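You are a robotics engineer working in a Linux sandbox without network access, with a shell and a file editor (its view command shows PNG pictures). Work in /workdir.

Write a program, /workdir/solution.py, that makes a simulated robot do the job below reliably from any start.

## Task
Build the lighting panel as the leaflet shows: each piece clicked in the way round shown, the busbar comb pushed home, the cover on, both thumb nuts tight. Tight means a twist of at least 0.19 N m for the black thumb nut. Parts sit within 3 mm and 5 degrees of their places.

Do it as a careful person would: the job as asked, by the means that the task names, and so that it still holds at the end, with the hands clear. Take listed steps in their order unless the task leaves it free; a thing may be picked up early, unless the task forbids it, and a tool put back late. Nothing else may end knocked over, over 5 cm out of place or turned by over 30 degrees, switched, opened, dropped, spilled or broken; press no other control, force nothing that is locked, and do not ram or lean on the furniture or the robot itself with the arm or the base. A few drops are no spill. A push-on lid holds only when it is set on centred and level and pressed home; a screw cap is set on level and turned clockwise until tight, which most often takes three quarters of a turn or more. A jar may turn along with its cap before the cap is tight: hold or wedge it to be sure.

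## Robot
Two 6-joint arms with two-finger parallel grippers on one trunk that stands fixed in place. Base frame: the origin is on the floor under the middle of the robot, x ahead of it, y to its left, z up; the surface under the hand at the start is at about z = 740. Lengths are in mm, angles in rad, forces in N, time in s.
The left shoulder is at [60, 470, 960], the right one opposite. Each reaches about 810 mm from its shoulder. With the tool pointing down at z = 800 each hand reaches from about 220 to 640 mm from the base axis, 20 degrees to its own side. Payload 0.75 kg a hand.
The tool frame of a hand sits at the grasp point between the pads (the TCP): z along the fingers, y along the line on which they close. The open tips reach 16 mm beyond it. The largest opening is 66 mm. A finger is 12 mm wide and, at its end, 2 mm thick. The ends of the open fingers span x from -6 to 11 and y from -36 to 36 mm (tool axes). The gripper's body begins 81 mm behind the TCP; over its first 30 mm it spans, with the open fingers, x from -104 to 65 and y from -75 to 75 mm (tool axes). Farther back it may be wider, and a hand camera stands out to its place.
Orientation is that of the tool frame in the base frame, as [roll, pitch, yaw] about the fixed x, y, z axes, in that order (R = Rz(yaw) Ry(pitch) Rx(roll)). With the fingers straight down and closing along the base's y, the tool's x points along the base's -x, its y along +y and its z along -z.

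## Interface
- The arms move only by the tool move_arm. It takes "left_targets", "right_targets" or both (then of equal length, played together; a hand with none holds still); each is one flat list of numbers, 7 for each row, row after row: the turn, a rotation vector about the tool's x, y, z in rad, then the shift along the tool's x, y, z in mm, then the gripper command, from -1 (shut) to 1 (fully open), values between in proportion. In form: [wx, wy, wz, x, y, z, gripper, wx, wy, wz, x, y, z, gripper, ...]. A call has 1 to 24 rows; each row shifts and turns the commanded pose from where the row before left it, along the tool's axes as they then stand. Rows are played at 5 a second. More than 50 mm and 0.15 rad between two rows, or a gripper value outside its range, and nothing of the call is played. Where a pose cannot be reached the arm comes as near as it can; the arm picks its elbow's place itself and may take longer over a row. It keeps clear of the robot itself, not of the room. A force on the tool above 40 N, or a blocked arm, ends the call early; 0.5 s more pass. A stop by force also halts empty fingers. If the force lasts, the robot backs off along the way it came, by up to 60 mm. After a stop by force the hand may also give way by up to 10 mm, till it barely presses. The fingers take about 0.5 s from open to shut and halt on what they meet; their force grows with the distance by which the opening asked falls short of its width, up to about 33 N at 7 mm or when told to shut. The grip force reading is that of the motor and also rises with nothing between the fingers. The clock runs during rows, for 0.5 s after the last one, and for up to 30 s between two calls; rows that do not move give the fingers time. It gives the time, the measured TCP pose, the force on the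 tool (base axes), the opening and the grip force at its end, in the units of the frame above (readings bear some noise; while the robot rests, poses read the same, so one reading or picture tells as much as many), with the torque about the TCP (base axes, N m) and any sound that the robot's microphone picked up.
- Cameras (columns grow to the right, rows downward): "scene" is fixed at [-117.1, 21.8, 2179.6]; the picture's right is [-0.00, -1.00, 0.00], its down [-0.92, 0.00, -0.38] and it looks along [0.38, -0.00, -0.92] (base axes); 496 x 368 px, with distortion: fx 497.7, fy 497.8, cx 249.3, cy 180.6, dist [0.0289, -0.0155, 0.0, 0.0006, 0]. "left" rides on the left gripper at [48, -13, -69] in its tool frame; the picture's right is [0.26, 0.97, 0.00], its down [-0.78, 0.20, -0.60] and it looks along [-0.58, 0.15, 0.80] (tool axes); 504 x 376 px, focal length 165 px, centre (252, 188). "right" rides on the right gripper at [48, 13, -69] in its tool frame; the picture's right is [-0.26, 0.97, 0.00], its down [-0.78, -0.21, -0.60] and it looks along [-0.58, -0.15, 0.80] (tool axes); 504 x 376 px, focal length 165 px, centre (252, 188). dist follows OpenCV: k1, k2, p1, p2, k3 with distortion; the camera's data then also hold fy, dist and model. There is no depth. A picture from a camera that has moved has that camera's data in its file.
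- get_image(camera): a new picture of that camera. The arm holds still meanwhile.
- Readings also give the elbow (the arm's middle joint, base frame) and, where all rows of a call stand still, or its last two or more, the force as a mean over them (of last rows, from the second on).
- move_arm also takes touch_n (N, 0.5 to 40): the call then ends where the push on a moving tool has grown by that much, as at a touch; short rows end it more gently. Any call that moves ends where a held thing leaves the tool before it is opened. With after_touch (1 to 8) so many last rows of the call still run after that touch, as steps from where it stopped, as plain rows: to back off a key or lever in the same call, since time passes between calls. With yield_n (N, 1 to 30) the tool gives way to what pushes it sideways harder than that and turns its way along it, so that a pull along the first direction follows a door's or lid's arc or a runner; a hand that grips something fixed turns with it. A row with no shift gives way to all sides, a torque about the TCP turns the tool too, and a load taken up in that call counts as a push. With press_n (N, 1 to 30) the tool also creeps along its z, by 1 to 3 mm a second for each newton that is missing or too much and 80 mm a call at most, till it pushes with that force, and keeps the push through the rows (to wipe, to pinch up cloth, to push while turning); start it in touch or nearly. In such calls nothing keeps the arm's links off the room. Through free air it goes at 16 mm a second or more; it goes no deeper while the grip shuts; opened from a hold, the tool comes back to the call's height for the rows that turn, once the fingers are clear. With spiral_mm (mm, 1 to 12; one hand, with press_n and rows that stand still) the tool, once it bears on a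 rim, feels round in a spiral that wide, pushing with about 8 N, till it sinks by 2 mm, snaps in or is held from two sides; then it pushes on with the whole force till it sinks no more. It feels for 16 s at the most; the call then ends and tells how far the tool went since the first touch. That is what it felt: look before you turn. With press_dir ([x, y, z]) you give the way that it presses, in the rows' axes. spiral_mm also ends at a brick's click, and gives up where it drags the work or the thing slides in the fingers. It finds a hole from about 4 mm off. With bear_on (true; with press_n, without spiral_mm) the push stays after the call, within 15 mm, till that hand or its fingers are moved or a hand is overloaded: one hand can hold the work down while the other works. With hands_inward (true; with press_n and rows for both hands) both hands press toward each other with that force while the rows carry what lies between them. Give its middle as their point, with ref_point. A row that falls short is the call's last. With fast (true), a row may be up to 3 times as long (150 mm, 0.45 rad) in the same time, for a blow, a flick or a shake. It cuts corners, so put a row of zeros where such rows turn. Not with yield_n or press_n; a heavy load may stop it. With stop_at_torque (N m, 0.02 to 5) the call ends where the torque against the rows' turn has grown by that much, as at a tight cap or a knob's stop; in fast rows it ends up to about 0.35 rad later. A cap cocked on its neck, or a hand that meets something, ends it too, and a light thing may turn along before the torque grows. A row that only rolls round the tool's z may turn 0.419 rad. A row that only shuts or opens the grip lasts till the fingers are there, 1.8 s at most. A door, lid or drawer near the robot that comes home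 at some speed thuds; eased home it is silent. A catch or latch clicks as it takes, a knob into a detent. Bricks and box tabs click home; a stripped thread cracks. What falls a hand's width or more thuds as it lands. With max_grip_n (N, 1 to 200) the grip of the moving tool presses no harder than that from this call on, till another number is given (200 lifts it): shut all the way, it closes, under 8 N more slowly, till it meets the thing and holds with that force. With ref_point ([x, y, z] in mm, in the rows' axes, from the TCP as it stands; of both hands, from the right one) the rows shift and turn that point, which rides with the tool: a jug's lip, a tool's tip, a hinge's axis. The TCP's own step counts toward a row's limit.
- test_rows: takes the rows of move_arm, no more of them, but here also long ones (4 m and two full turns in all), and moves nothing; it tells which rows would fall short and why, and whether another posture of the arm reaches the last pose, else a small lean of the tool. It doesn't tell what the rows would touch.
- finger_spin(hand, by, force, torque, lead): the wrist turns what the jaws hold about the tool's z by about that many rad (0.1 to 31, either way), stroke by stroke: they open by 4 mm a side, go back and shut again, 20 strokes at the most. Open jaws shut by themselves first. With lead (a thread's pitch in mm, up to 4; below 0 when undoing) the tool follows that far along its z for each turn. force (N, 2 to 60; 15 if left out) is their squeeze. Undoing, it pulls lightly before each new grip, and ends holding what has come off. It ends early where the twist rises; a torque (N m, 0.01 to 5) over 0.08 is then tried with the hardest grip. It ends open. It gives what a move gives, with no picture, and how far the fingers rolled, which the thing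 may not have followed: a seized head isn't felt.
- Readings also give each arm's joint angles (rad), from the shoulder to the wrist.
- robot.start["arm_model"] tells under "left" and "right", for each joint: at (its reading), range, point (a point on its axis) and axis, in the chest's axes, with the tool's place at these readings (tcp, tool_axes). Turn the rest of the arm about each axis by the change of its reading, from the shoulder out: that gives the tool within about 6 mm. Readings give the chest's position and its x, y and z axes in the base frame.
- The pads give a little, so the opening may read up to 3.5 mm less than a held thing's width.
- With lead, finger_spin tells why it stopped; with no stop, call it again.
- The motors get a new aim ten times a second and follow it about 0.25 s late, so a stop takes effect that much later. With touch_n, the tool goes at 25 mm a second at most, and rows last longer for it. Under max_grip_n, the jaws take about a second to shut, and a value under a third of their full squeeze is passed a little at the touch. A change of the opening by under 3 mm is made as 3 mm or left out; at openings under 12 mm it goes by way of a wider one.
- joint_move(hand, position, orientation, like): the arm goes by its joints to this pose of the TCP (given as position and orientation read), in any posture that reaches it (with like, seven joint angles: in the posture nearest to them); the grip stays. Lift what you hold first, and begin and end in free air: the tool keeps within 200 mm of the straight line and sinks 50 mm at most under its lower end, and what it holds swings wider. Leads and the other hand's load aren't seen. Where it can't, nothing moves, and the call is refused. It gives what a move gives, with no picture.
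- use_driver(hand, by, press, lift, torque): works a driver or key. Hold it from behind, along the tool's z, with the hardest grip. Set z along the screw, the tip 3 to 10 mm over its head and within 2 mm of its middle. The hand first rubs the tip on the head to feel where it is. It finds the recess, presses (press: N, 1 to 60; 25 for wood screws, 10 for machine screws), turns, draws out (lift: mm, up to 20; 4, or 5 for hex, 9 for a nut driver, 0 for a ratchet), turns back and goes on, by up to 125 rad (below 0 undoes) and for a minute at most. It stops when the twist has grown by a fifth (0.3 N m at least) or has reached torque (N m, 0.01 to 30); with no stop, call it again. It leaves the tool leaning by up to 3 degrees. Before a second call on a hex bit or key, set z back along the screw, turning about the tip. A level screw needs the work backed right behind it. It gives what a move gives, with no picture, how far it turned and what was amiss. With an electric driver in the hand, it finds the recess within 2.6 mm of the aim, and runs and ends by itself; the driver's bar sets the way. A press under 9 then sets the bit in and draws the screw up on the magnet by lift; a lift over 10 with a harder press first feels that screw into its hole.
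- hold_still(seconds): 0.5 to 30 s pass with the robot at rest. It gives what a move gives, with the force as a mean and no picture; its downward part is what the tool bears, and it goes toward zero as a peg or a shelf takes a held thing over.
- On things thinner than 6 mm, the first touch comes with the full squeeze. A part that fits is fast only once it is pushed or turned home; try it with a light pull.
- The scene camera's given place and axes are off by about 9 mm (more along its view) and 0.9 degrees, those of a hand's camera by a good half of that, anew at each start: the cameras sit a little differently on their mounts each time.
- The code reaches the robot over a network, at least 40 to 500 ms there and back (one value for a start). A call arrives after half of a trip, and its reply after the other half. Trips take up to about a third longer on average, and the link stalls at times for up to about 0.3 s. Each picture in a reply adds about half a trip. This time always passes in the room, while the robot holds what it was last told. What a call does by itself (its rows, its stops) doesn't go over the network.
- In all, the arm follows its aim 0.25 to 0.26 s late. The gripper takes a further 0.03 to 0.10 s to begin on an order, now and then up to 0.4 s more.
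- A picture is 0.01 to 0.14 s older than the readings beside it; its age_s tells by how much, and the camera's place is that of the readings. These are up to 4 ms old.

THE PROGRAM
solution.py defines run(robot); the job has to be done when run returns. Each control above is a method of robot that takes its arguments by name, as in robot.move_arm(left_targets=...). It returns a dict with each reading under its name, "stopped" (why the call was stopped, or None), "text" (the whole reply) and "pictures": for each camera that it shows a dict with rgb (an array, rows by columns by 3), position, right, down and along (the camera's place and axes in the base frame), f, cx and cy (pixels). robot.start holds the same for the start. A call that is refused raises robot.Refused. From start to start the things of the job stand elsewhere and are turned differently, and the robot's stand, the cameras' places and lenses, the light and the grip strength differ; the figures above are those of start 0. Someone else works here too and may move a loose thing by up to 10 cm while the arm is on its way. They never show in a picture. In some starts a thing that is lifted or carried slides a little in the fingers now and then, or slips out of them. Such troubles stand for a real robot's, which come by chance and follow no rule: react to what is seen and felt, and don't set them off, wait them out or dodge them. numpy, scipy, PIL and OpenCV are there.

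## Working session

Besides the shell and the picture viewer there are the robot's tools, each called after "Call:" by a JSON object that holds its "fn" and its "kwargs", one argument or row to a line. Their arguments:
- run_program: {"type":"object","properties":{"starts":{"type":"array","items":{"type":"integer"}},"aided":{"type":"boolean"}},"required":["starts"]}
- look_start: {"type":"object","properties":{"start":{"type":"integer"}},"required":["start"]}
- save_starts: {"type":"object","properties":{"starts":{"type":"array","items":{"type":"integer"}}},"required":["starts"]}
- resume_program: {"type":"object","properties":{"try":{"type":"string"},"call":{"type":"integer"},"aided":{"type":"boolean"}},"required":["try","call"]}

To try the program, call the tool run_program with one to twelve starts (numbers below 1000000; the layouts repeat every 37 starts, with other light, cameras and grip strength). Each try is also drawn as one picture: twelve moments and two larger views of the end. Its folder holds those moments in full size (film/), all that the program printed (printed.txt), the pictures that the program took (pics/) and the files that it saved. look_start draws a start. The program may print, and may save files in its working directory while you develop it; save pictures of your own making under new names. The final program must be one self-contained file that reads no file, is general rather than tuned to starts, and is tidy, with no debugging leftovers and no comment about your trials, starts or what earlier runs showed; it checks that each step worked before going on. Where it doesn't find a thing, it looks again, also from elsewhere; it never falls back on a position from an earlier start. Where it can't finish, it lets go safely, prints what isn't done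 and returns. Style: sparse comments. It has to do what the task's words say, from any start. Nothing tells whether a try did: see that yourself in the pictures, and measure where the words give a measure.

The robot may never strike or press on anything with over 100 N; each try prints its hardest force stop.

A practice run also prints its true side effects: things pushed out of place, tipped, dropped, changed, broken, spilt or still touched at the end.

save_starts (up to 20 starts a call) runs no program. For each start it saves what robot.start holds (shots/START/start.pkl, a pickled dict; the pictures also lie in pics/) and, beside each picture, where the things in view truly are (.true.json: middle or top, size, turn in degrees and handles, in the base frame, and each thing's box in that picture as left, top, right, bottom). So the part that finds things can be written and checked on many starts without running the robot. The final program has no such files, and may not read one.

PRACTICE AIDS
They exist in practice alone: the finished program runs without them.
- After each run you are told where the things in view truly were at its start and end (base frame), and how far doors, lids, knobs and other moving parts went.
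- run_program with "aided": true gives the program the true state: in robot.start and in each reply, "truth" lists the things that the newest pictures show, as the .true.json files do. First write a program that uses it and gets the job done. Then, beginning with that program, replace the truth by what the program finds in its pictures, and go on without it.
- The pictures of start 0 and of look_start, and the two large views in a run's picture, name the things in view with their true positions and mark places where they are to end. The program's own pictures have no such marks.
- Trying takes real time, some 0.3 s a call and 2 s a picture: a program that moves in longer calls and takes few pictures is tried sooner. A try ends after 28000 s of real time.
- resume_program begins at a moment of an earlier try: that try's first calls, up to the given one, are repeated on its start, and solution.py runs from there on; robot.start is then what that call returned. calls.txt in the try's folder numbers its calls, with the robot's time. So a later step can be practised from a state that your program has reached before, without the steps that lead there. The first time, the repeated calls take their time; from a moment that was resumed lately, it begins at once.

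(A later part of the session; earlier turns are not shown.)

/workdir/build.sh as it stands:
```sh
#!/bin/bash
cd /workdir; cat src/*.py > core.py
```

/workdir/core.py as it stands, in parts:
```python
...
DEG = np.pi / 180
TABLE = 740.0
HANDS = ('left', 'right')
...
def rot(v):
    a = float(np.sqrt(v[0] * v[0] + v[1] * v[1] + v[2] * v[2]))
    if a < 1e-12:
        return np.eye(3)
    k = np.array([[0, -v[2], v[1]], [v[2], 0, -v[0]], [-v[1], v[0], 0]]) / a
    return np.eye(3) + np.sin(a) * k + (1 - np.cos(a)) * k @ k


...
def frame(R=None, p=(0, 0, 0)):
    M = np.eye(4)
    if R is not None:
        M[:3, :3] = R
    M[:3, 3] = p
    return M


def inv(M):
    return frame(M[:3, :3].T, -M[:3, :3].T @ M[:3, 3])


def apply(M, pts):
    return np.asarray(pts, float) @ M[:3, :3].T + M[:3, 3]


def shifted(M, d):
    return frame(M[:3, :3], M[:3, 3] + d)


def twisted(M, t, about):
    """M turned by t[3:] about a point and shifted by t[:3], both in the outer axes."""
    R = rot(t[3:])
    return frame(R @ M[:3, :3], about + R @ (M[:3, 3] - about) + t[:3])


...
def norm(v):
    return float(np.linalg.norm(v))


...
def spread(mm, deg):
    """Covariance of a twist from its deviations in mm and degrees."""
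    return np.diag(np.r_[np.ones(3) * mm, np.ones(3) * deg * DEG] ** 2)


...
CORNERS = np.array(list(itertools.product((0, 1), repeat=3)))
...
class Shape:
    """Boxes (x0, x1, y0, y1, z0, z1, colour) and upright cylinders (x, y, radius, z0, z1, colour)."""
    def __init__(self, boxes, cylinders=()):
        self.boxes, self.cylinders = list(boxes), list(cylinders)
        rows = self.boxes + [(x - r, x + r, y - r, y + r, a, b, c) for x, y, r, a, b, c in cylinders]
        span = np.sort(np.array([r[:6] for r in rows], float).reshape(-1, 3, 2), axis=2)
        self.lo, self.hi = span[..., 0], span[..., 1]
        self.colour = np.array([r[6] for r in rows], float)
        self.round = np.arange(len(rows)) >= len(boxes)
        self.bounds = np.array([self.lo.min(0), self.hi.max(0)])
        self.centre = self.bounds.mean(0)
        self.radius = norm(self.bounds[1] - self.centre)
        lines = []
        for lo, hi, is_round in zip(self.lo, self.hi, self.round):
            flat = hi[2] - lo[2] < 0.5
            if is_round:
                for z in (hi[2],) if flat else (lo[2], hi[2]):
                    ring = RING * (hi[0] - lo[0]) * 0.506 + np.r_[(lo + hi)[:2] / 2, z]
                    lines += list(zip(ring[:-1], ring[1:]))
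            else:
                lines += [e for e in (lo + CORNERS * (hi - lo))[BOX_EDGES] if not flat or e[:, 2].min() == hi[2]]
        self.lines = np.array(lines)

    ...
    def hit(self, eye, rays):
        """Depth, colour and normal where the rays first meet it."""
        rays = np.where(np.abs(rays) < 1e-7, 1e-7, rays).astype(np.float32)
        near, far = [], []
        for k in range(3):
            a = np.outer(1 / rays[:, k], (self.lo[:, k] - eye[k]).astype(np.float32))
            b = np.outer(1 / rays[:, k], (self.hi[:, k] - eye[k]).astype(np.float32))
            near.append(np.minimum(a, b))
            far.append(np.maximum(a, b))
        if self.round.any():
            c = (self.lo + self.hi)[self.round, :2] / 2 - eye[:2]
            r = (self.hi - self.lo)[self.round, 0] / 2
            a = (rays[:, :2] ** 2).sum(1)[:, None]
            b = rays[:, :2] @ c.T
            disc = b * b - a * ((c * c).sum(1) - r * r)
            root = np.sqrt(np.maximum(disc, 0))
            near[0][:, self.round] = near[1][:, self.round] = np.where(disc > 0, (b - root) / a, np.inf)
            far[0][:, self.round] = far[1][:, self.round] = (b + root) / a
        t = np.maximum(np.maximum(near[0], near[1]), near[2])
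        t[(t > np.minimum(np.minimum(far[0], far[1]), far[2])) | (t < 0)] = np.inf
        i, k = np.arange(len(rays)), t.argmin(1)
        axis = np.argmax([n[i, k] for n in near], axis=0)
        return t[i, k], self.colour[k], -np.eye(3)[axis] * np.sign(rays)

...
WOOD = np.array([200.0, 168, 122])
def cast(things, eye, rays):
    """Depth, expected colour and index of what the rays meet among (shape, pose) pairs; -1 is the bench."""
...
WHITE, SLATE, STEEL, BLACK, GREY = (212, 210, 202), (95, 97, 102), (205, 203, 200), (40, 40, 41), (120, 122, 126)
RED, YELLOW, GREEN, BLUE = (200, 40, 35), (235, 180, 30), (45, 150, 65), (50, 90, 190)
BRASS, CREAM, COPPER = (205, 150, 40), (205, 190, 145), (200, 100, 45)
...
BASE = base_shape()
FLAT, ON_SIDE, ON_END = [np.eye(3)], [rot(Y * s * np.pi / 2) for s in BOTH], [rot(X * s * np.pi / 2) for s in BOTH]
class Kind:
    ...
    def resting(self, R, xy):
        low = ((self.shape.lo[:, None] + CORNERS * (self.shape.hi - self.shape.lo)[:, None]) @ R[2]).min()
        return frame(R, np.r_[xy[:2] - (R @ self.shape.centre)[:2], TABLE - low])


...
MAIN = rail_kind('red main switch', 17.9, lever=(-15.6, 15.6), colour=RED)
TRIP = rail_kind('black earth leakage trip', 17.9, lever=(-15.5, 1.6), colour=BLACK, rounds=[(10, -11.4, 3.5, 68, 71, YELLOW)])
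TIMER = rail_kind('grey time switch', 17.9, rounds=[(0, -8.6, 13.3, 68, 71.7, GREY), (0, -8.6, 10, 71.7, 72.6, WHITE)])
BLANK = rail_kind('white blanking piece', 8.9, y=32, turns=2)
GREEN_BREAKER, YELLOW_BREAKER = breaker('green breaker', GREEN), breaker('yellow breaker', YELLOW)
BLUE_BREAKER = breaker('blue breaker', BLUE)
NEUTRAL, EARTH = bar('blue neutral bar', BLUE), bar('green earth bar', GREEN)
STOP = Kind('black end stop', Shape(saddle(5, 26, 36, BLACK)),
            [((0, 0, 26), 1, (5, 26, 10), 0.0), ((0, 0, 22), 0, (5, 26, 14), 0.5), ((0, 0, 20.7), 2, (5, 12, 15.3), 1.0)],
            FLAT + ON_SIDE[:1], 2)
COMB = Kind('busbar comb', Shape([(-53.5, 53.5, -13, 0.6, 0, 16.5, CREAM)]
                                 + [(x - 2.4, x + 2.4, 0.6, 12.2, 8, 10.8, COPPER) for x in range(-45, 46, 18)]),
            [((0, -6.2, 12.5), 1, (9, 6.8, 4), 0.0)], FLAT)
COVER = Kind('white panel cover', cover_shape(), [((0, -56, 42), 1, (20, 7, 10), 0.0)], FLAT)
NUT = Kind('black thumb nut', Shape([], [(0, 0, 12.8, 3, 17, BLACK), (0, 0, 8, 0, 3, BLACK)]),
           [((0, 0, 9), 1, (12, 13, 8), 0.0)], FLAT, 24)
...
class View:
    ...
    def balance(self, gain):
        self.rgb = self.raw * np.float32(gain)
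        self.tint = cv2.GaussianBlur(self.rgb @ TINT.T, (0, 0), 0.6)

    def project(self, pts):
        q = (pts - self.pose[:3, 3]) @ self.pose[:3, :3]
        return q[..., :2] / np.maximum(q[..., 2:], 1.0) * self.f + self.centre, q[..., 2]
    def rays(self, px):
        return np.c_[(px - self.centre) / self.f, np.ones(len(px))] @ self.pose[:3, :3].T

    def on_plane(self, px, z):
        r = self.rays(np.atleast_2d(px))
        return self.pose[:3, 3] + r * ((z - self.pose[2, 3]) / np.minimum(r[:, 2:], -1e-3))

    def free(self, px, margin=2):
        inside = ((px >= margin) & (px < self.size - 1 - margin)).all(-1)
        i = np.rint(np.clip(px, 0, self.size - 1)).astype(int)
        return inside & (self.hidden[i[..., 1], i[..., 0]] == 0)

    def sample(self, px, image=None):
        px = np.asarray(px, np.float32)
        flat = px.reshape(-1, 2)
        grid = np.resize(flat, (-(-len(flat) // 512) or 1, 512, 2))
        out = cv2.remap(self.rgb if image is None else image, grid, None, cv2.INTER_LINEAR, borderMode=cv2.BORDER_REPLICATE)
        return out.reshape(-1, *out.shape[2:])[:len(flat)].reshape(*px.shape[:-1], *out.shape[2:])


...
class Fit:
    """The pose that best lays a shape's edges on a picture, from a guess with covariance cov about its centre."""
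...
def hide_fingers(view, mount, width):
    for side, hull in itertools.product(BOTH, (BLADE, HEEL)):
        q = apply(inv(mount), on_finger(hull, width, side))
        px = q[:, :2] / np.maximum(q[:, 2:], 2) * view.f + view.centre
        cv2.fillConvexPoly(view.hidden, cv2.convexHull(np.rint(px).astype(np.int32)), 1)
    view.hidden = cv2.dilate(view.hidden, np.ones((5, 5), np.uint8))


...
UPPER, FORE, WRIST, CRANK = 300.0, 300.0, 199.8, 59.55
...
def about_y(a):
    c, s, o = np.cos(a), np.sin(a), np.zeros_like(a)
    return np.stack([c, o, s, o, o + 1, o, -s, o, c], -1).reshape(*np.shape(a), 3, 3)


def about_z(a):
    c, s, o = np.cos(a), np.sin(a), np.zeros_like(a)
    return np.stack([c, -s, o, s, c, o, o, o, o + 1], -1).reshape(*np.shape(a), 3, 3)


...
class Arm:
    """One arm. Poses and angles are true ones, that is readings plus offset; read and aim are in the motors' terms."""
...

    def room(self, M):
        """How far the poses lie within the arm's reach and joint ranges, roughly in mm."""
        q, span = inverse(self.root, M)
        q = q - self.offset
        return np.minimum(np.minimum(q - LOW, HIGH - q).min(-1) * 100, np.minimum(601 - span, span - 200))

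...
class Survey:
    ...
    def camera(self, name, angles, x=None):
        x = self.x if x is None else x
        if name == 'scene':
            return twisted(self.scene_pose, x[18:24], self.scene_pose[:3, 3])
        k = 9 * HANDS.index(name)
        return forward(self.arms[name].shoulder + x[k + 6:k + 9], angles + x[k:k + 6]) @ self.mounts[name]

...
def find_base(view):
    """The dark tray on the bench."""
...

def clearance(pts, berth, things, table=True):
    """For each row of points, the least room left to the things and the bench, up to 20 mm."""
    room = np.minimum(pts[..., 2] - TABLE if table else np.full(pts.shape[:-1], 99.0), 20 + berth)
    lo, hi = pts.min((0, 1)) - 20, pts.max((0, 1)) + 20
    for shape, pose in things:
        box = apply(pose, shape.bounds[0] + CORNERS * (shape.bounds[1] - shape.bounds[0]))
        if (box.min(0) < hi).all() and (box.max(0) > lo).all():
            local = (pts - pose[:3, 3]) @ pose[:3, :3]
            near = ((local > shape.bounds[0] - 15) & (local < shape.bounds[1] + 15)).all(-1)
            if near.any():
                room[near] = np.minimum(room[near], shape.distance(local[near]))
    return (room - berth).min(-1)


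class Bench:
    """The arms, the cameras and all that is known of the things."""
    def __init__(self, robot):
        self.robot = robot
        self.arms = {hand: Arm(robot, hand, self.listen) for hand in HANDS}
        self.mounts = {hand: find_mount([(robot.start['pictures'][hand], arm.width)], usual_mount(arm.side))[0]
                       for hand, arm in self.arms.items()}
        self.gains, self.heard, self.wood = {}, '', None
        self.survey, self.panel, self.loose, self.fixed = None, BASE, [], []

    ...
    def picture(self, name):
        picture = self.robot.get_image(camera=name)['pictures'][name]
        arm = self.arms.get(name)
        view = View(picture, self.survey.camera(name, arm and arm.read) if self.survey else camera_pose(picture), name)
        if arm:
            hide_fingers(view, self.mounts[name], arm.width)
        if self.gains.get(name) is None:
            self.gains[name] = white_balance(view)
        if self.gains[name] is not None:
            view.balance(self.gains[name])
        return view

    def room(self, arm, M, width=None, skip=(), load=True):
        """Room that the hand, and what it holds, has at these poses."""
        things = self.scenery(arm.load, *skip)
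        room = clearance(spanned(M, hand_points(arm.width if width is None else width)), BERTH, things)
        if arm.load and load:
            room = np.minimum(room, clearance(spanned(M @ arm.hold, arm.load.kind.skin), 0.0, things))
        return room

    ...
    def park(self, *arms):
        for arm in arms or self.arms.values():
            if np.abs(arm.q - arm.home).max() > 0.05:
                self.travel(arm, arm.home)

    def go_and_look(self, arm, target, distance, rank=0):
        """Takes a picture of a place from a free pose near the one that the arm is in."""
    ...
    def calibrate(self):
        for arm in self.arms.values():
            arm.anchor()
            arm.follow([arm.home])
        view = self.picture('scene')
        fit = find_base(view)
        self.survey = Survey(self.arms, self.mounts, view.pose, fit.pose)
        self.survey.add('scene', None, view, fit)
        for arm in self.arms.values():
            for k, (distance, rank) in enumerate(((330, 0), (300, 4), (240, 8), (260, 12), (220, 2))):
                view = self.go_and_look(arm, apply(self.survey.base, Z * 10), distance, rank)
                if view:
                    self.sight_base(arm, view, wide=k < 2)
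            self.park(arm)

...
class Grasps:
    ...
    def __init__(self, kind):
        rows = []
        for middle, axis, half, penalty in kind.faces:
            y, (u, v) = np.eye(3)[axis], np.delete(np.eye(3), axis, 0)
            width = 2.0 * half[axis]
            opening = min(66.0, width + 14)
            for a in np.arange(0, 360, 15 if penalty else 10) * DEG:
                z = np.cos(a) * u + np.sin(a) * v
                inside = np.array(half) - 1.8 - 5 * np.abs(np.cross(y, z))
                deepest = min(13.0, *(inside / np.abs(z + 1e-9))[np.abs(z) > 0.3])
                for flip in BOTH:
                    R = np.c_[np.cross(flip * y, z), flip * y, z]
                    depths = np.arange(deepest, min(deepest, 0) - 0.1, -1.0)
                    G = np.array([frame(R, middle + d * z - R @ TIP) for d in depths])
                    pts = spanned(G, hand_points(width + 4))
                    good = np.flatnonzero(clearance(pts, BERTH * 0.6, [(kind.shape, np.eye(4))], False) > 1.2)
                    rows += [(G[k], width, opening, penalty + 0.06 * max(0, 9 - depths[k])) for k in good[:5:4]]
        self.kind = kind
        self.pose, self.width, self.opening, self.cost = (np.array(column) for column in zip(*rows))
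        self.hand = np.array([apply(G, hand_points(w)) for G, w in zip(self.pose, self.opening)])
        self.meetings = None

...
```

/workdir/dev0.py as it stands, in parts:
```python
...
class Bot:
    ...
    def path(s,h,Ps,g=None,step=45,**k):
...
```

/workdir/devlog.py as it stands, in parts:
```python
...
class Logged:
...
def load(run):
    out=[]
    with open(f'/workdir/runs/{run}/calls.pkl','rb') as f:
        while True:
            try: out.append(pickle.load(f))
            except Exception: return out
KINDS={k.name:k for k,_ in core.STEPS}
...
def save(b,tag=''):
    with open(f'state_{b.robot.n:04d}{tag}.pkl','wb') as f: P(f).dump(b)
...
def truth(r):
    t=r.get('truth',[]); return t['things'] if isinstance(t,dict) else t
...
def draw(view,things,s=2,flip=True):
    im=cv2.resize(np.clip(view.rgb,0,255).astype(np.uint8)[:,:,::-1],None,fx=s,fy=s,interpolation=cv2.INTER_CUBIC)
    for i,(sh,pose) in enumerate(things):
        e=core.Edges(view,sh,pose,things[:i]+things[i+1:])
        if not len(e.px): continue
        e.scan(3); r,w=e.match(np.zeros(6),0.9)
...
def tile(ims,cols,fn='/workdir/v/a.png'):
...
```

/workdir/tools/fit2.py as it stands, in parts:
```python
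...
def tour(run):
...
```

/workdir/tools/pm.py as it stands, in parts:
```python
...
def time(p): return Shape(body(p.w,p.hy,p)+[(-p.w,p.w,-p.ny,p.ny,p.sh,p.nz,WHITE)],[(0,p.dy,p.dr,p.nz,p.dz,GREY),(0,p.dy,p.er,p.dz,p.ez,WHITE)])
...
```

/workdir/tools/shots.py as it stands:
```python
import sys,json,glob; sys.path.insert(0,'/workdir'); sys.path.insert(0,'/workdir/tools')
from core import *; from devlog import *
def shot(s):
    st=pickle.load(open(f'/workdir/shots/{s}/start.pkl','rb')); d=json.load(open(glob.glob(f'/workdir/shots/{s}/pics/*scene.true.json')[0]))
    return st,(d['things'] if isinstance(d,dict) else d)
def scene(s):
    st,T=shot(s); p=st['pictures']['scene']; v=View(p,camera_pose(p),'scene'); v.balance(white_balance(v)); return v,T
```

View /workdir/v/a.png

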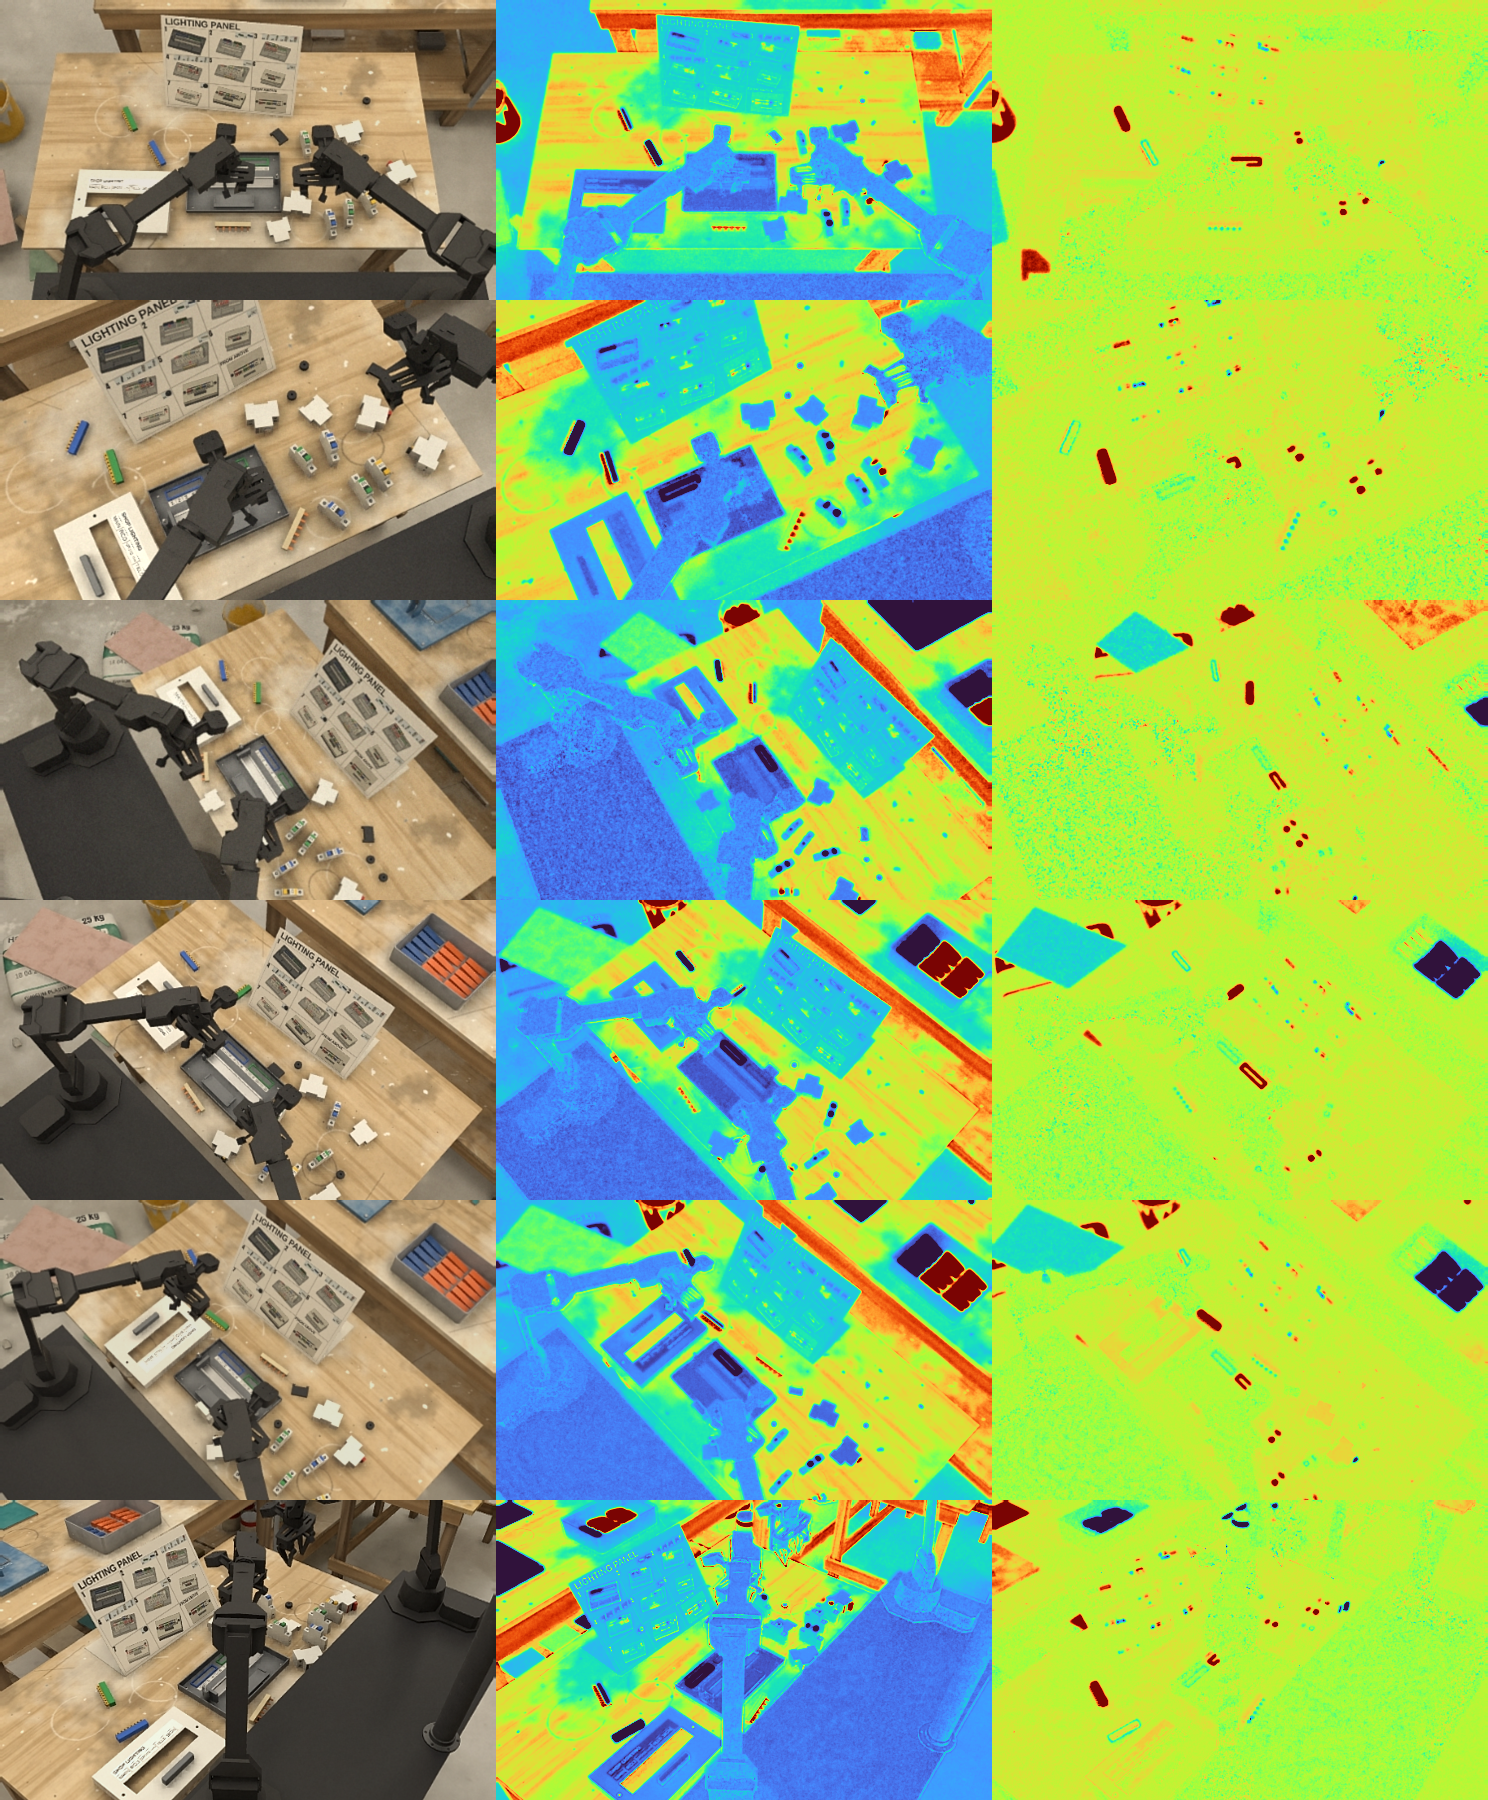

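```bash
cd /workdir
cat > tools/hue.py <<'EOF'
from shots import *
import glob
print(type(pickle.load(open('/workdir/runs/010_start0/tour.pkl','rb'))))
for r in ('014_start0','020_start0','013_start1','013_start2'):
    print(r,[(i,k['camera']) for i,(n,k,_) in enumerate(load(r)) if n=='get_image'],glob.glob(f'/workdir/runs/{r}/state*'))
EOF
cd tools && python hue.py; cat ../runs/014_start0/solution.py
```

```text
<class 'tuple'>
014_start0 [(5, 'scene'), (7, 'left'), (9, 'left'), (12, 'left'), (14, 'left'), (16, 'left'), (19, 'right'), (22, 'right'), (25, 'right'), (27, 'scene'), (29, 'right'), (40, 'right')] ['/workdir/runs/014_start0/state_0027.pkl']
020_start0 [(4, 'right'), (12, 'right'), (14, 'right'), (24, 'right'), (34, 'right'), (47, 'right'), (50, 'right'), (63, 'right'), (70, 'right'), (80, 'right'), (87, 'right'), (96, 'right'), (107, 'right'), (112, 'right')] ['/workdir/runs/020_start0/state_0039.pkl']
013_start1 [] []
013_start2 [] []
import sys; sys.path.insert(0,'/workdir')
from core import *
from devlog import *
def run(robot):
    robot=Logged(robot); b=Bench(robot)
    b.fixed=[(Shape([(-212,212,0,5,0,300,WHITE)]),frame(rot(Z*-96*DEG)@rot(X*-0.5),(745,90,740)))]
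    b.calibrate(); S=b.survey
    print(S.x[:6]/DEG,S.x[9:15]/DEG,S.x[24:],len(S.sightings))
    b.picture('scene'); T=truth(robot.last)
    for t in T:
        if t['name'] in KINDS and t['tilt']==0:
            k=KINDS[t['name']]; b.loose.append(Thing(k,k.resting(rot(Z*t['yaw']*DEG),np.array(t['centre']))))
    save(b)
    arm=b.arms['right']; th=[t for t in b.loose if t.kind is BLUE_BREAKER and t.pose[0,3]<400][0]
    G=frame(DOWN,(3,0,62))
    Gs=[G,HALF_TURN@G]; G=min(Gs,key=lambda G:abs(arm.solve(S.base@frame(p=(45,0,5))@G)[5]))
    b.travel(arm,arm.solve(back(th.pose@G,60)))
    v=b.picture('right'); f=Fit(v,th.shape,th.pose,spread((8,8,1.5),(.4,.4,3)),b.scenery(th)); print('fit',f.share,f.twist); th.pose=f.pose
    M=th.pose@G
    def rep(M): t=gap(arm.pose,M); print('  ',t[:3],t[3:]/DEG)
    arm.line(back(M,25)); rep(back(M,25))
    for k in range(4): arm.nudge(back(M,25)[:3,3],(0,0,0)); rep(back(M,25))
    print()
    for k in range(3): arm.nudge(M[:3,3],(0,0,0)); rep(M)
    arm.jaws(0); print(arm.width,robot.last['right_gripper_force'],sounds(robot.last))
    arm.load,arm.hold=th,inv(arm.pose)@th.pose; h0=arm.hold
    arm.line(shifted(arm.pose,Z*60))
    v=b.picture('right'); f=b.sight_load(arm,v,spread((1.5,2,1.5),(1,3,1.5))); print('held',f.share,gap(h0,arm.hold))
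    seat=S.base@frame(p=(45,0,5.1))
    M=shifted(seat@inv(arm.hold),Z*20); print('room',arm.room(M))
    b.travel(arm,arm.solve(M)); rep(M)
    v=b.picture('right'); h0=arm.hold; f=b.sight_load(arm,v,spread(1,1)); print('held',f.share,gap(h0,arm.hold))
    f=Fit(v,b.panel,S.base,spread(2,.4),b.scenery()[1:]); print('base',f.share,f.twist[:3],f.twist[3:]/DEG)
    b.local=f.pose; save(b); print('call',robot.n)
    seat=b.local@frame(p=(45,0,5.1)); foot=arm.hold[:3,3]
    def rep(): t=gap(np.eye(4),inv(seat)@arm.pose@arm.hold); print('  ',t[:3],t[3:]/DEG,arm.force,sounds(robot.last))
    for k in range(3): arm.nudge(apply(seat,Z*9),foot); rep()
    save(b); print('call',robot.n)
    arm.push(-Z*20,touch_n=5); rep()
    for k in range(4):
        arm.push(-Z*2); rep()
    v=b.picture('right'); h0=arm.hold; f=b.sight_load(arm,v,spread(1.5,1.5)); print('held',f.share,gap(h0,arm.hold))
    print([t for t in truth(robot.last) if 'blue br' in t['name']])
    tile([draw(v,b.scenery())],1)
```

```bash
cd /workdir && cat > src/65_find.py <<'EOF'
# ---------------------------------------------------------------- finding things

LEAFLET = Shape([(-212, 212, 0, 4, 0, 300, (215, 205, 190))])
FAMILIES = [(COVER,), (MAIN, TRIP, TIMER), (GREEN_BREAKER, YELLOW_BREAKER, BLUE_BREAKER), (BLANK,), (STOP,), (NUT,),
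            (NEUTRAL,), (EARTH,), (COMB,)]
CLUES = [(WHITE, 45, 0.3, [COVER]), (WHITE, 9, 0.22, [TIMER, YELLOW_BREAKER, BLANK]), (BLACK, 7, 0.3, [STOP, NUT]),
         (BLUE, 8, 0.2, [NEUTRAL]), (GREEN, 8, 0.2, [EARTH]), (COPPER, 9, 0.012, [COMB])]


def likeness(seen, colour):
    """How well hues agree with colours, from 0 to 1."""
    want = hues(np.asarray(colour, np.float32))
    vivid = np.hypot(want[..., 1:2] - 0.15, 2 * want[..., 2:])
    return np.exp(-0.5 * (((seen - want) / (np.float32([0.5, 0.1, 0.05]) + np.float32([0, 0.25, 0.12]) * vivid)) ** 2).sum(-1))


def patch(view, shape, pose, count):
    """Points over what a view shows of a shape: pixels, depths, colours and the area that each stands for."""
    box, depth = view.project(apply(pose, shape.corners))
    lo, hi = np.clip([box.min(0), box.max(0)], 0, view.size - 1)
    pitch = max(1.0, np.sqrt(np.prod(hi - lo) / count))
    px = np.mgrid[lo[0] + pitch / 2:hi[0]:pitch, lo[1] + pitch / 2:hi[1]:pitch].reshape(2, -1).T
    depth, colour, owner = cast([(shape, pose)], view.pose[:3, 3], view.rays(px[:len(px) * (depth.max() > 0)]))
    k = np.flatnonzero(owner == 0)
    return px[k], depth[k], colour[k], pitch * pitch


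class Backdrop:
    """The depth of the known things in a view, and how well they and the bare bench explain each pixel."""

    def __init__(self, view, things):
        self.view, self.like = view, likeness(view.hue, WOOD)
        self.depth = np.full(self.like.shape, 1e4, np.float32)
        for shape, pose in things:
            self.add(shape, pose)

    def add(self, shape, pose):
        px, depth, _, area = patch(self.view, shape, pose, 6000)
        near = np.full(self.like.shape, 1e4, np.float32)
        near[tuple(np.rint(px[:, ::-1]).astype(int).T)] = depth
        near = cv2.erode(near, np.ones((int(np.sqrt(area) / 2) * 2 + 3,) * 2, np.uint8))
        self.like[near < 1e4], self.depth = 0.7, np.minimum(self.depth, near)

    def gains(self, px, depth, colour):
        """How much better these colours explain the pixels, and which of the pixels are in view."""
        seen = self.view.free(px, 0) & (self.view.sample(px, self.depth) > depth - 8)
        return (likeness(self.view.sample(px, self.view.hue), colour) - self.view.sample(px, self.like)) * seen, seen

    def rate(self, shape, pose):
        """The gain from a shape at a pose, the area of it in view and its whole area, in pixels."""
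        px, depth, colour, area = patch(self.view, shape, pose, 5000)
        gain, seen = self.gains(px, depth, colour)
        return float(gain.sum() * area), float(seen.sum() * area), len(px) * area

    def slide(self, shape, poses, radius, keep=2):
        """Slides each pose over the bench within radius; gives the best (gain, pose) pairs."""
        view, results = self.view, []
        grid = np.mgrid[-7:8, -7:8].reshape(2, -1).T * radius / 7
        grid = np.c_[grid, 0 * grid[:, 0]][np.linalg.norm(grid, axis=1) < 1.05 * radius]
        for pose in poses:
            px, depth, colour, area = patch(view, shape, pose, 220)
            pts = view.pose[:3, 3] + view.rays(px) * depth[:, None]
            score = self.gains(*view.project(pts + grid[:, None]), colour)[0].sum(1) * area
            results.append((float(score.max()), shifted(pose, grid[score.argmax()])))
        return sorted(results, key=lambda r: -r[0])[:keep]


def find_leaflet(view, base):
    backdrop = Backdrop(view, [])
    pose = base @ frame(rot(X * -0.5), (0, 250, 0))
    for radius, turns in ((170, range(-12, 13, 6)), (50, range(-6, 7, 3)), (15, (-2, 0, 2))):
        poses = [twisted(pose, np.r_[0, 0, 0, Z * a * DEG], pose[:3, 3]) for a in turns]
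        pose = backdrop.slide(LEAFLET, poses, radius)[0][1]
    return pose


def settled(kind, pose):
    """The nearest pose in which a part rests on the bench."""
    k = np.abs(pose[2, :3]).argmax()
    up = pose[:3, k] * np.sign(pose[2, k])
    return kind.resting(rot(np.cross(up, Z)) @ pose[:3, :3], apply(pose, kind.shape.centre))


def discover(view, things, missing):
    """Yields the parts that a view shows besides the known things, as (kind, pose)."""
    backdrop, things = Backdrop(view, things), list(things)
    places = np.moveaxis(np.mgrid[190:830:3.0, -740:740:3.0], 0, -1)
    px, depth = view.project(np.dstack([places, np.full(places.shape[:2], TABLE + 15)]))
    usable = view.free(px) & (depth > 0) & (depth < 4.5 * view.f)
    for colour, blur, least, kinds in CLUES:
        like, untried = likeness(view.hue, colour), usable.copy()
        failures = 0
        while failures < 2 + 2 * len(kinds) and any(map(missing, kinds)):
            clue = view.sample(px, np.maximum(like - backdrop.like, 0)) * usable
            clue = cv2.GaussianBlur(clue, (0, 0), blur / 3) * untried
            peak = np.unravel_index(clue.argmax(), clue.shape)
            if clue[peak] < least:
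                break
            found = examine(backdrop, things, px[peak], kinds)
            untried &= np.linalg.norm(places - places[peak], axis=2) > (1.5 if found else 4) * blur
            failures += not found
            if found:
                things.append((found[0].shape, found[1]))
                backdrop.add(*things[-1])
                yield found


def examine(backdrop, things, px, kinds):
    """The kind and pose that best explain a pixel and what lies round it, or None."""
    view, guesses, found = backdrop.view, [], []
    for kind in kinds:
        for R in kind.rests[:2]:
            middle = view.on_plane(px, apply(kind.resting(R, X), kind.shape.centre)[2])[0]
            turns = (0,) if kind is NUT else range(0, 360 if R is not FLAT[0] or kind in (COMB, COVER) else 180, 15)
            poses = [kind.resting(rot(Z * a * DEG) @ R, middle) for a in turns]
            guesses += [(gain, kind, pose) for gain, pose in backdrop.slide(kind.shape, poses, 0.7 * kind.shape.radius, 3)]
    guesses.sort(key=lambda g: -g[0])
    for gain, kind, pose in guesses[:6]:
        if gain > max(0, 0.5 * guesses[0][0]):
            size = 0.06 * kind.shape.radius + 2
            fit = Fit(view, kind.shape, pose, spread((size, size, 1), (0.3, 0.3, 7)), things)
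            gain, seen, whole = backdrop.rate(kind.shape, fit.pose)
            LOG.append((kind.name, apply(fit.pose, kind.shape.centre), fit.share, gain, seen, whole))
            if fit.share > 0.25 and gain > (0.04 if kind is COMB else 0.2) * seen and seen > 0.5 * whole:
                found.append((gain * (0.3 + fit.share), kind, settled(kind, fit.pose)))
    return max(found, key=lambda f: f[0])[1:] if found else None


LOG = []


EOF
python - <<'EOF'
import re
p='/workdir/src/40_view.py'; s=open(p).read()
s=s.replace('''np.float32)


class View:''','''np.float32)
HUE = np.array([[1 / 3, 1 / 3, 1 / 3], [1, 0, -1], [-0.6, 1, -0.4]], np.float32)


def hues(rgb):
    """Brightness, warmth and greenness on a log scale."""
    return np.log(np.maximum(rgb, 0) + 12) @ HUE.T


class View:''')
s=s.replace('''(0, 0), 0.6)

    def project''','''(0, 0), 0.6)
        self.hue = hues(cv2.GaussianBlur(self.rgb, (0, 0), 0.5))

    def project''')
open(p,'w').write(s)
p='/workdir/src/20_shape.py'; s=open(p).read()
s=s.replace('''        self.centre = self.bounds.mean(0)
''','''        self.centre, self.corners = self.bounds.mean(0), self.bounds[0] + CORNERS * (self.bounds[1] - self.bounds[0])
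''')
open(p,'w').write(s)
p='/workdir/src/70_bench.py'; s=open(p).read()
s=s.replace('apply(pose, shape.bounds[0] + CORNERS * (shape.bounds[1] - shape.bounds[0]))','apply(pose, shape.corners)')
open(p,'w').write(s)
p='/workdir/src/50_arm.py'; s=open(p).read()
s=s.replace('''    def room(self, M):
''','''    def hide(self, view):
        """Marks the pixels that this arm covers."""
        q, tool = self.q, self.pose
        elbow = self.root + about_z(q[0]) @ about_y(q[1]) @ [CRANK, 0, UPPER]
        joints = [self.root - Z * 130, self.root, elbow, *apply(tool, [Z * -WRIST, Z * -100, Z * 15])]
        radii = np.array([100, 65, 65, 55, 110, 50])
        s = np.arange(0, 5.01, 0.125)
        px, depth = view.project(np.array([np.interp(s, range(6), c) for c in np.transpose(joints)]).T)
        for p, d, r in zip(px, depth, np.interp(s, range(6), radii)):
            if d > r and np.abs(p).max() < 2000:
                cv2.circle(view.hidden, (int(p[0]), int(p[1])), int(r * view.f / d * np.hypot(1, norm(p - view.centre) / view.f)), 1, -1)

    def room(self, M):
''')
open(p,'w').write(s)
EOF
./build.sh
cat > tools/det1.py <<'EOF'
from shots import *
import core
class R: pass
ims=[]
for s in map(int,sys.argv[1:]):
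    v,T=scene(s); t0=time.time(); r=R(); r.start=shot(s)[0]
    B=find_base(v).pose
    for h in HANDS: Arm(r,h,None).hide(v)
    L=find_leaflet(v,B); th=[(BASE,B),(LEAFLET,L)]; core.LOG.clear()
    F=list(discover(v,th,lambda k:True))
    print(s,(inv(B)@L)[:2,3],'%.1fs'%(time.time()-t0),len(F),len(core.LOG))
    im=draw(v,th+[(k.shape,p) for k,p in F],2)
    im[cv2.resize(v.hidden,None,fx=2,fy=2)>0]//=2
    for k,p in F: cv2.putText(im,k.name.split()[-1][:5],tuple((v.project(apply(p,k.shape.centre))[0]*2+[-15,-22]).astype(int).tolist()),0,0.45,(255,0,0),1)
    ims.append(im[:620])
tile(ims,2)
EOF
cd tools && python det1.py 0 4 8 9 11 32
```

```text
0 [-24.26 269.32] 3.6s 3 87
4 [ 64.91 276.63] 3.5s 5 77
8 [ 19.46 261.87] 2.3s 3 56
9 [ 29.02 287.51] 4.3s 5 106
11 [ 52.85 244.94] 2.4s 6 60
32 [ 17.18 254.89] 2.6s 6 82
```

View /workdir/v/a.png

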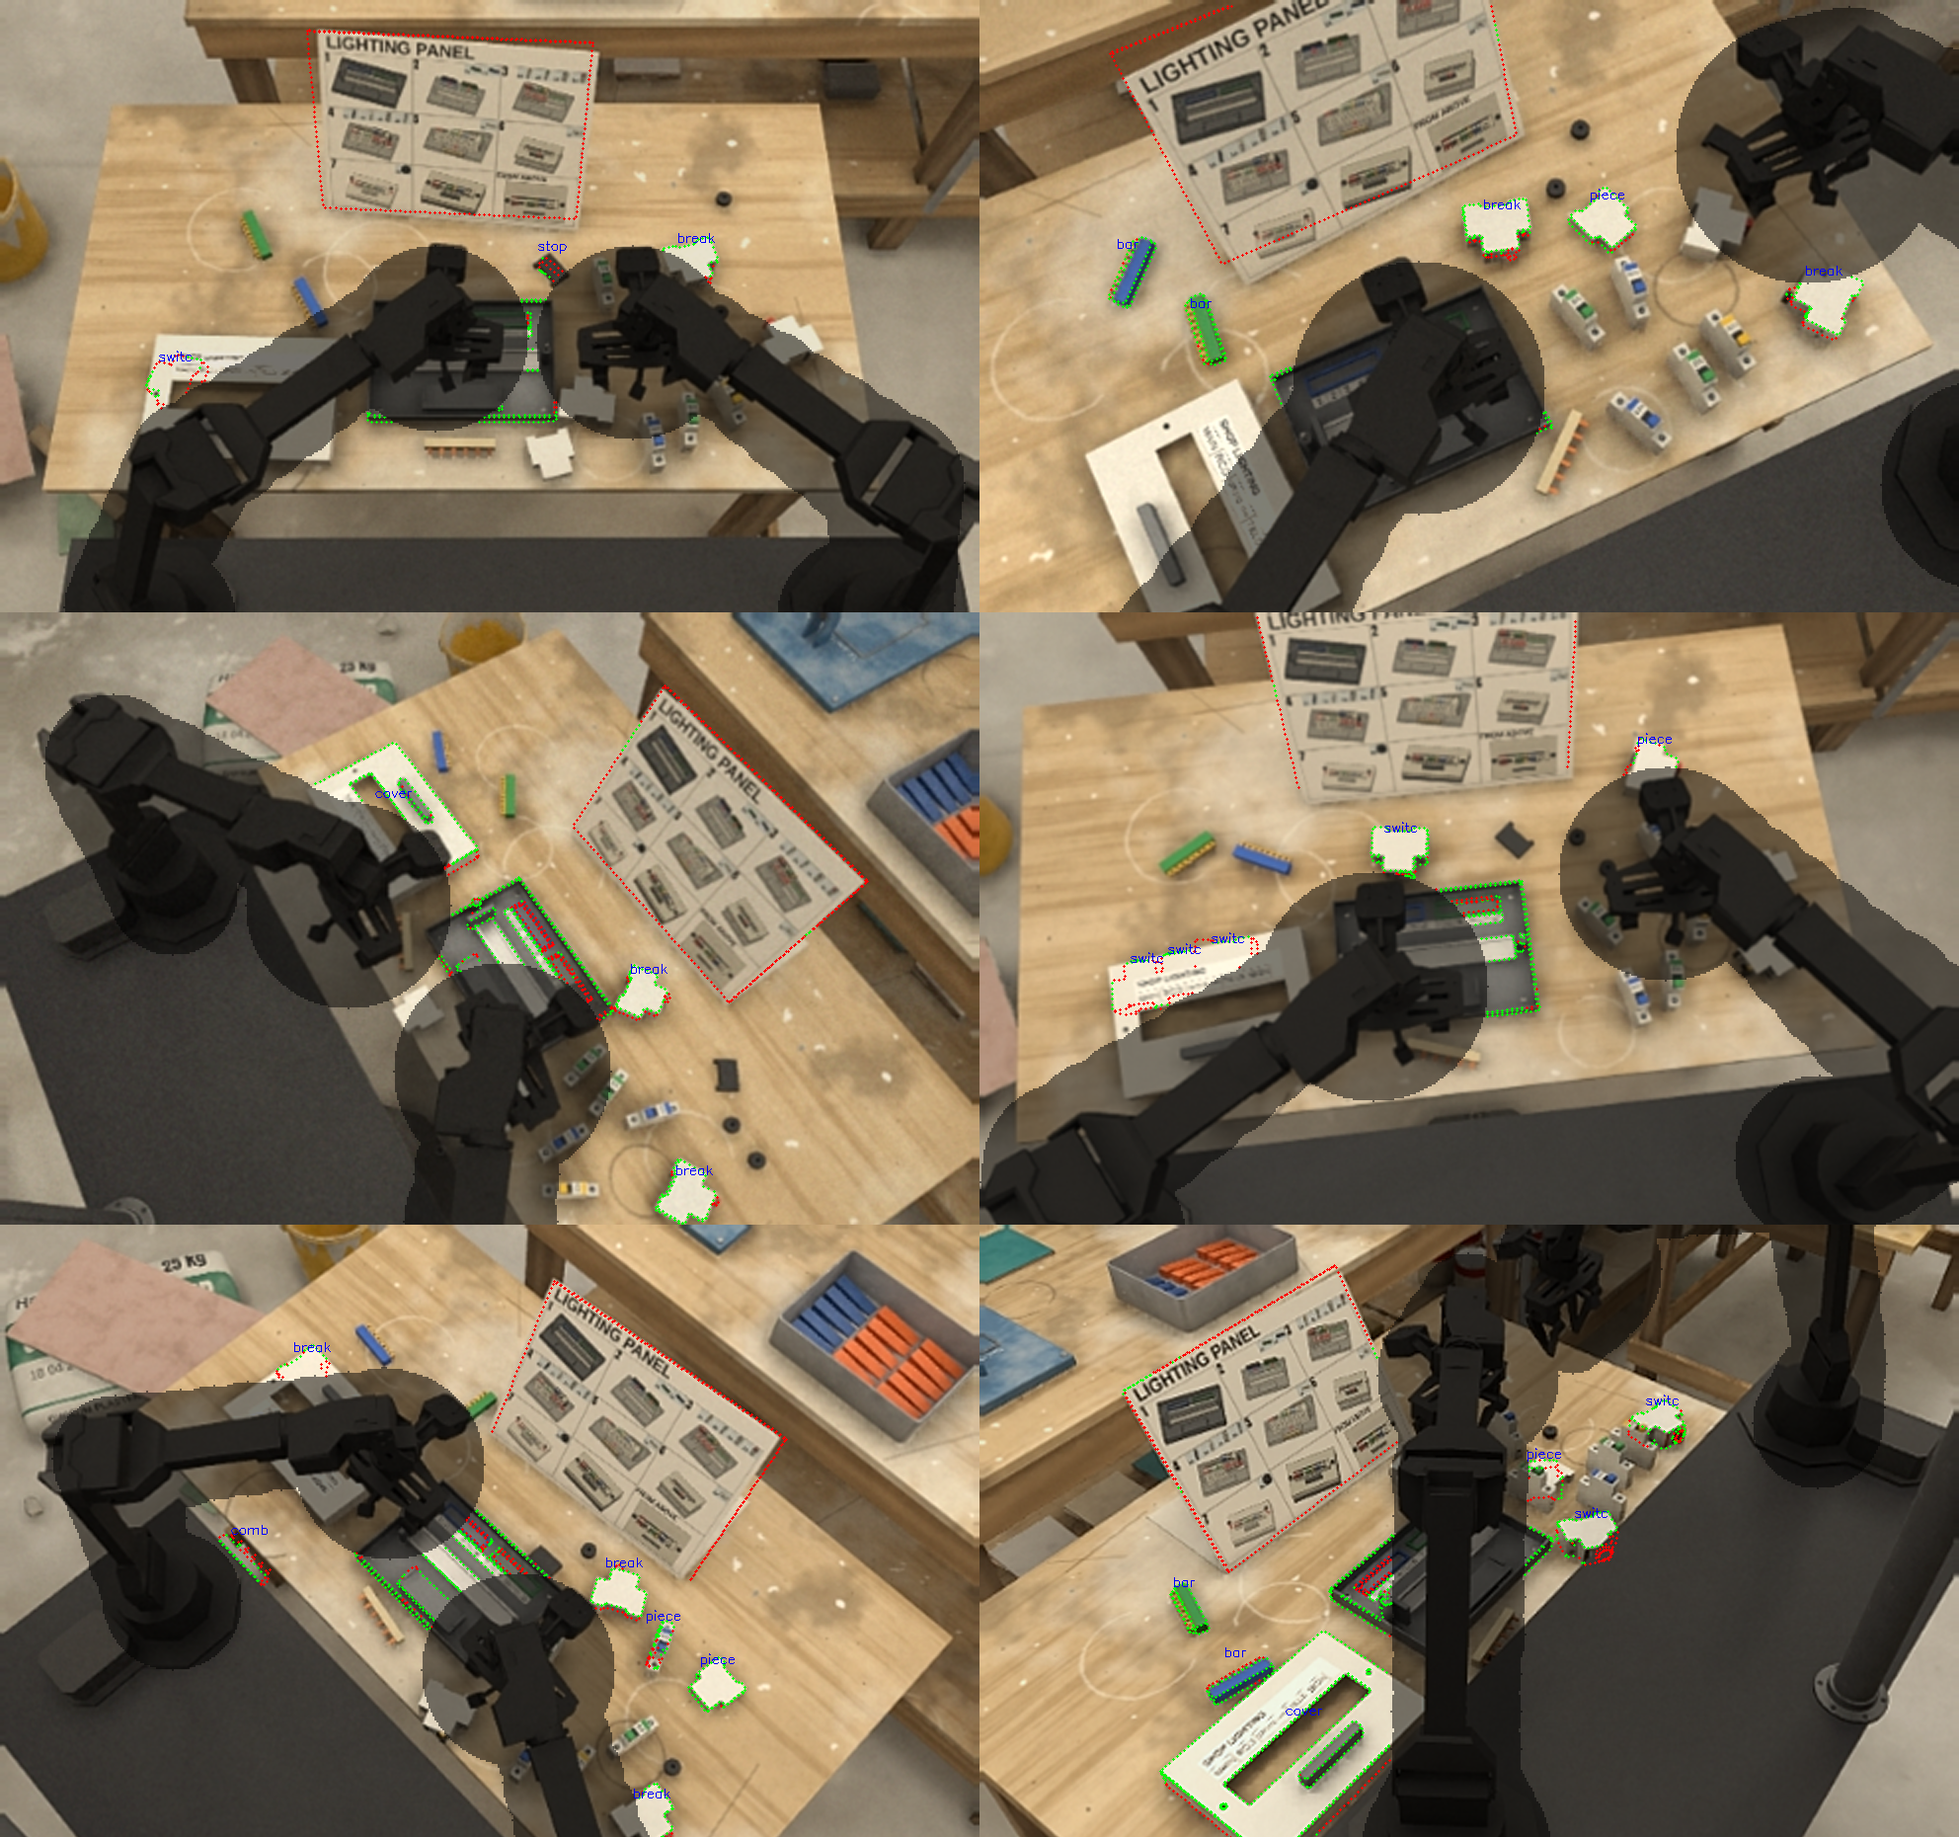

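```bash
cd /workdir && python - <<'EOF'
p='/workdir/src/70_bench.py'; s=open(p).read()
s=s.replace('''def clearance(pts, berth, things, table=True):
    """For each row of points, the least room left to the things and the bench, up to 20 mm."""
    room = np.minimum(pts[..., 2] - TABLE if table else np.full(pts.shape[:-1], 99.0), 20 + berth)''','''def clearance(pts, berth, things, floor=TABLE):
    """For each row of points, the least room left to the things and the bench, up to 20 mm."""
    room = np.minimum(pts[..., 2] - floor, 20 + berth)''')
s=s.replace('''self.gains, self.heard, self.wood = {}, '', None''','''self.gains, self.heard, self.floor = {}, '', TABLE + 85''')
s=s.replace("BERTH, things)\n        if arm.load","BERTH, things, self.floor)\n        if arm.load")
s=s.replace('''            hide_fingers(view, self.mounts[name], arm.width)
''','''            hide_fingers(view, self.mounts[name], arm.width)
        for other in self.arms.values():
            if other is not arm:
                other.hide(view)
''')
s=s.replace('''        self.survey.add('scene', None, view, fit)
''','''        self.survey.add('scene', None, view, fit)
        view.pose = self.survey.camera('scene', None)
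        self.fixed = [(LEAFLET, find_leaflet(view, self.survey.base))]
''')
open(p,'w').write(s)
p='/workdir/src/80_plan.py'; s=open(p).read()
s=s.replace("np.eye(4))], False)","np.eye(4))], -1e3)")
open(p,'w').write(s)
EOF
./build.sh
cat > solution.py <<'EOF'
import sys; sys.path.insert(0,'/workdir')
from core import *
from devlog import *
def run(robot):
    robot=Logged(robot); b=Bench(robot); b.calibrate(); S=b.survey; out=[]
    def keep(v):
        if v is not None: out.append((v.hand,v.pose,v.f,v.centre,np.uint8(np.clip(v.raw,0,255)),v.hidden,b.gains[v.hand]))
    keep(b.picture('scene')); T=truth(robot.last); save(b); print('call',robot.n)
    for arm in b.arms.values():
        for x,y in ((330,150),(600,150),(620,450),(350,480)): keep(b.go_and_look(arm,np.array([x,y*arm.side,TABLE]),290))
        for t in T:
            c=np.array(t['centre'])
            if t['name'] in KINDS and (c[1]>0)==(arm.side>0) and 'breaker' not in t['name'] or t['name']=='yellow breaker' and arm.side<0: keep(b.go_and_look(arm,c,190))
        b.park(arm)
    pickle.dump((S.base,b.fixed[0][1],T,out),open('views.pkl','wb'))
EOF
```

```text
(no output)
```

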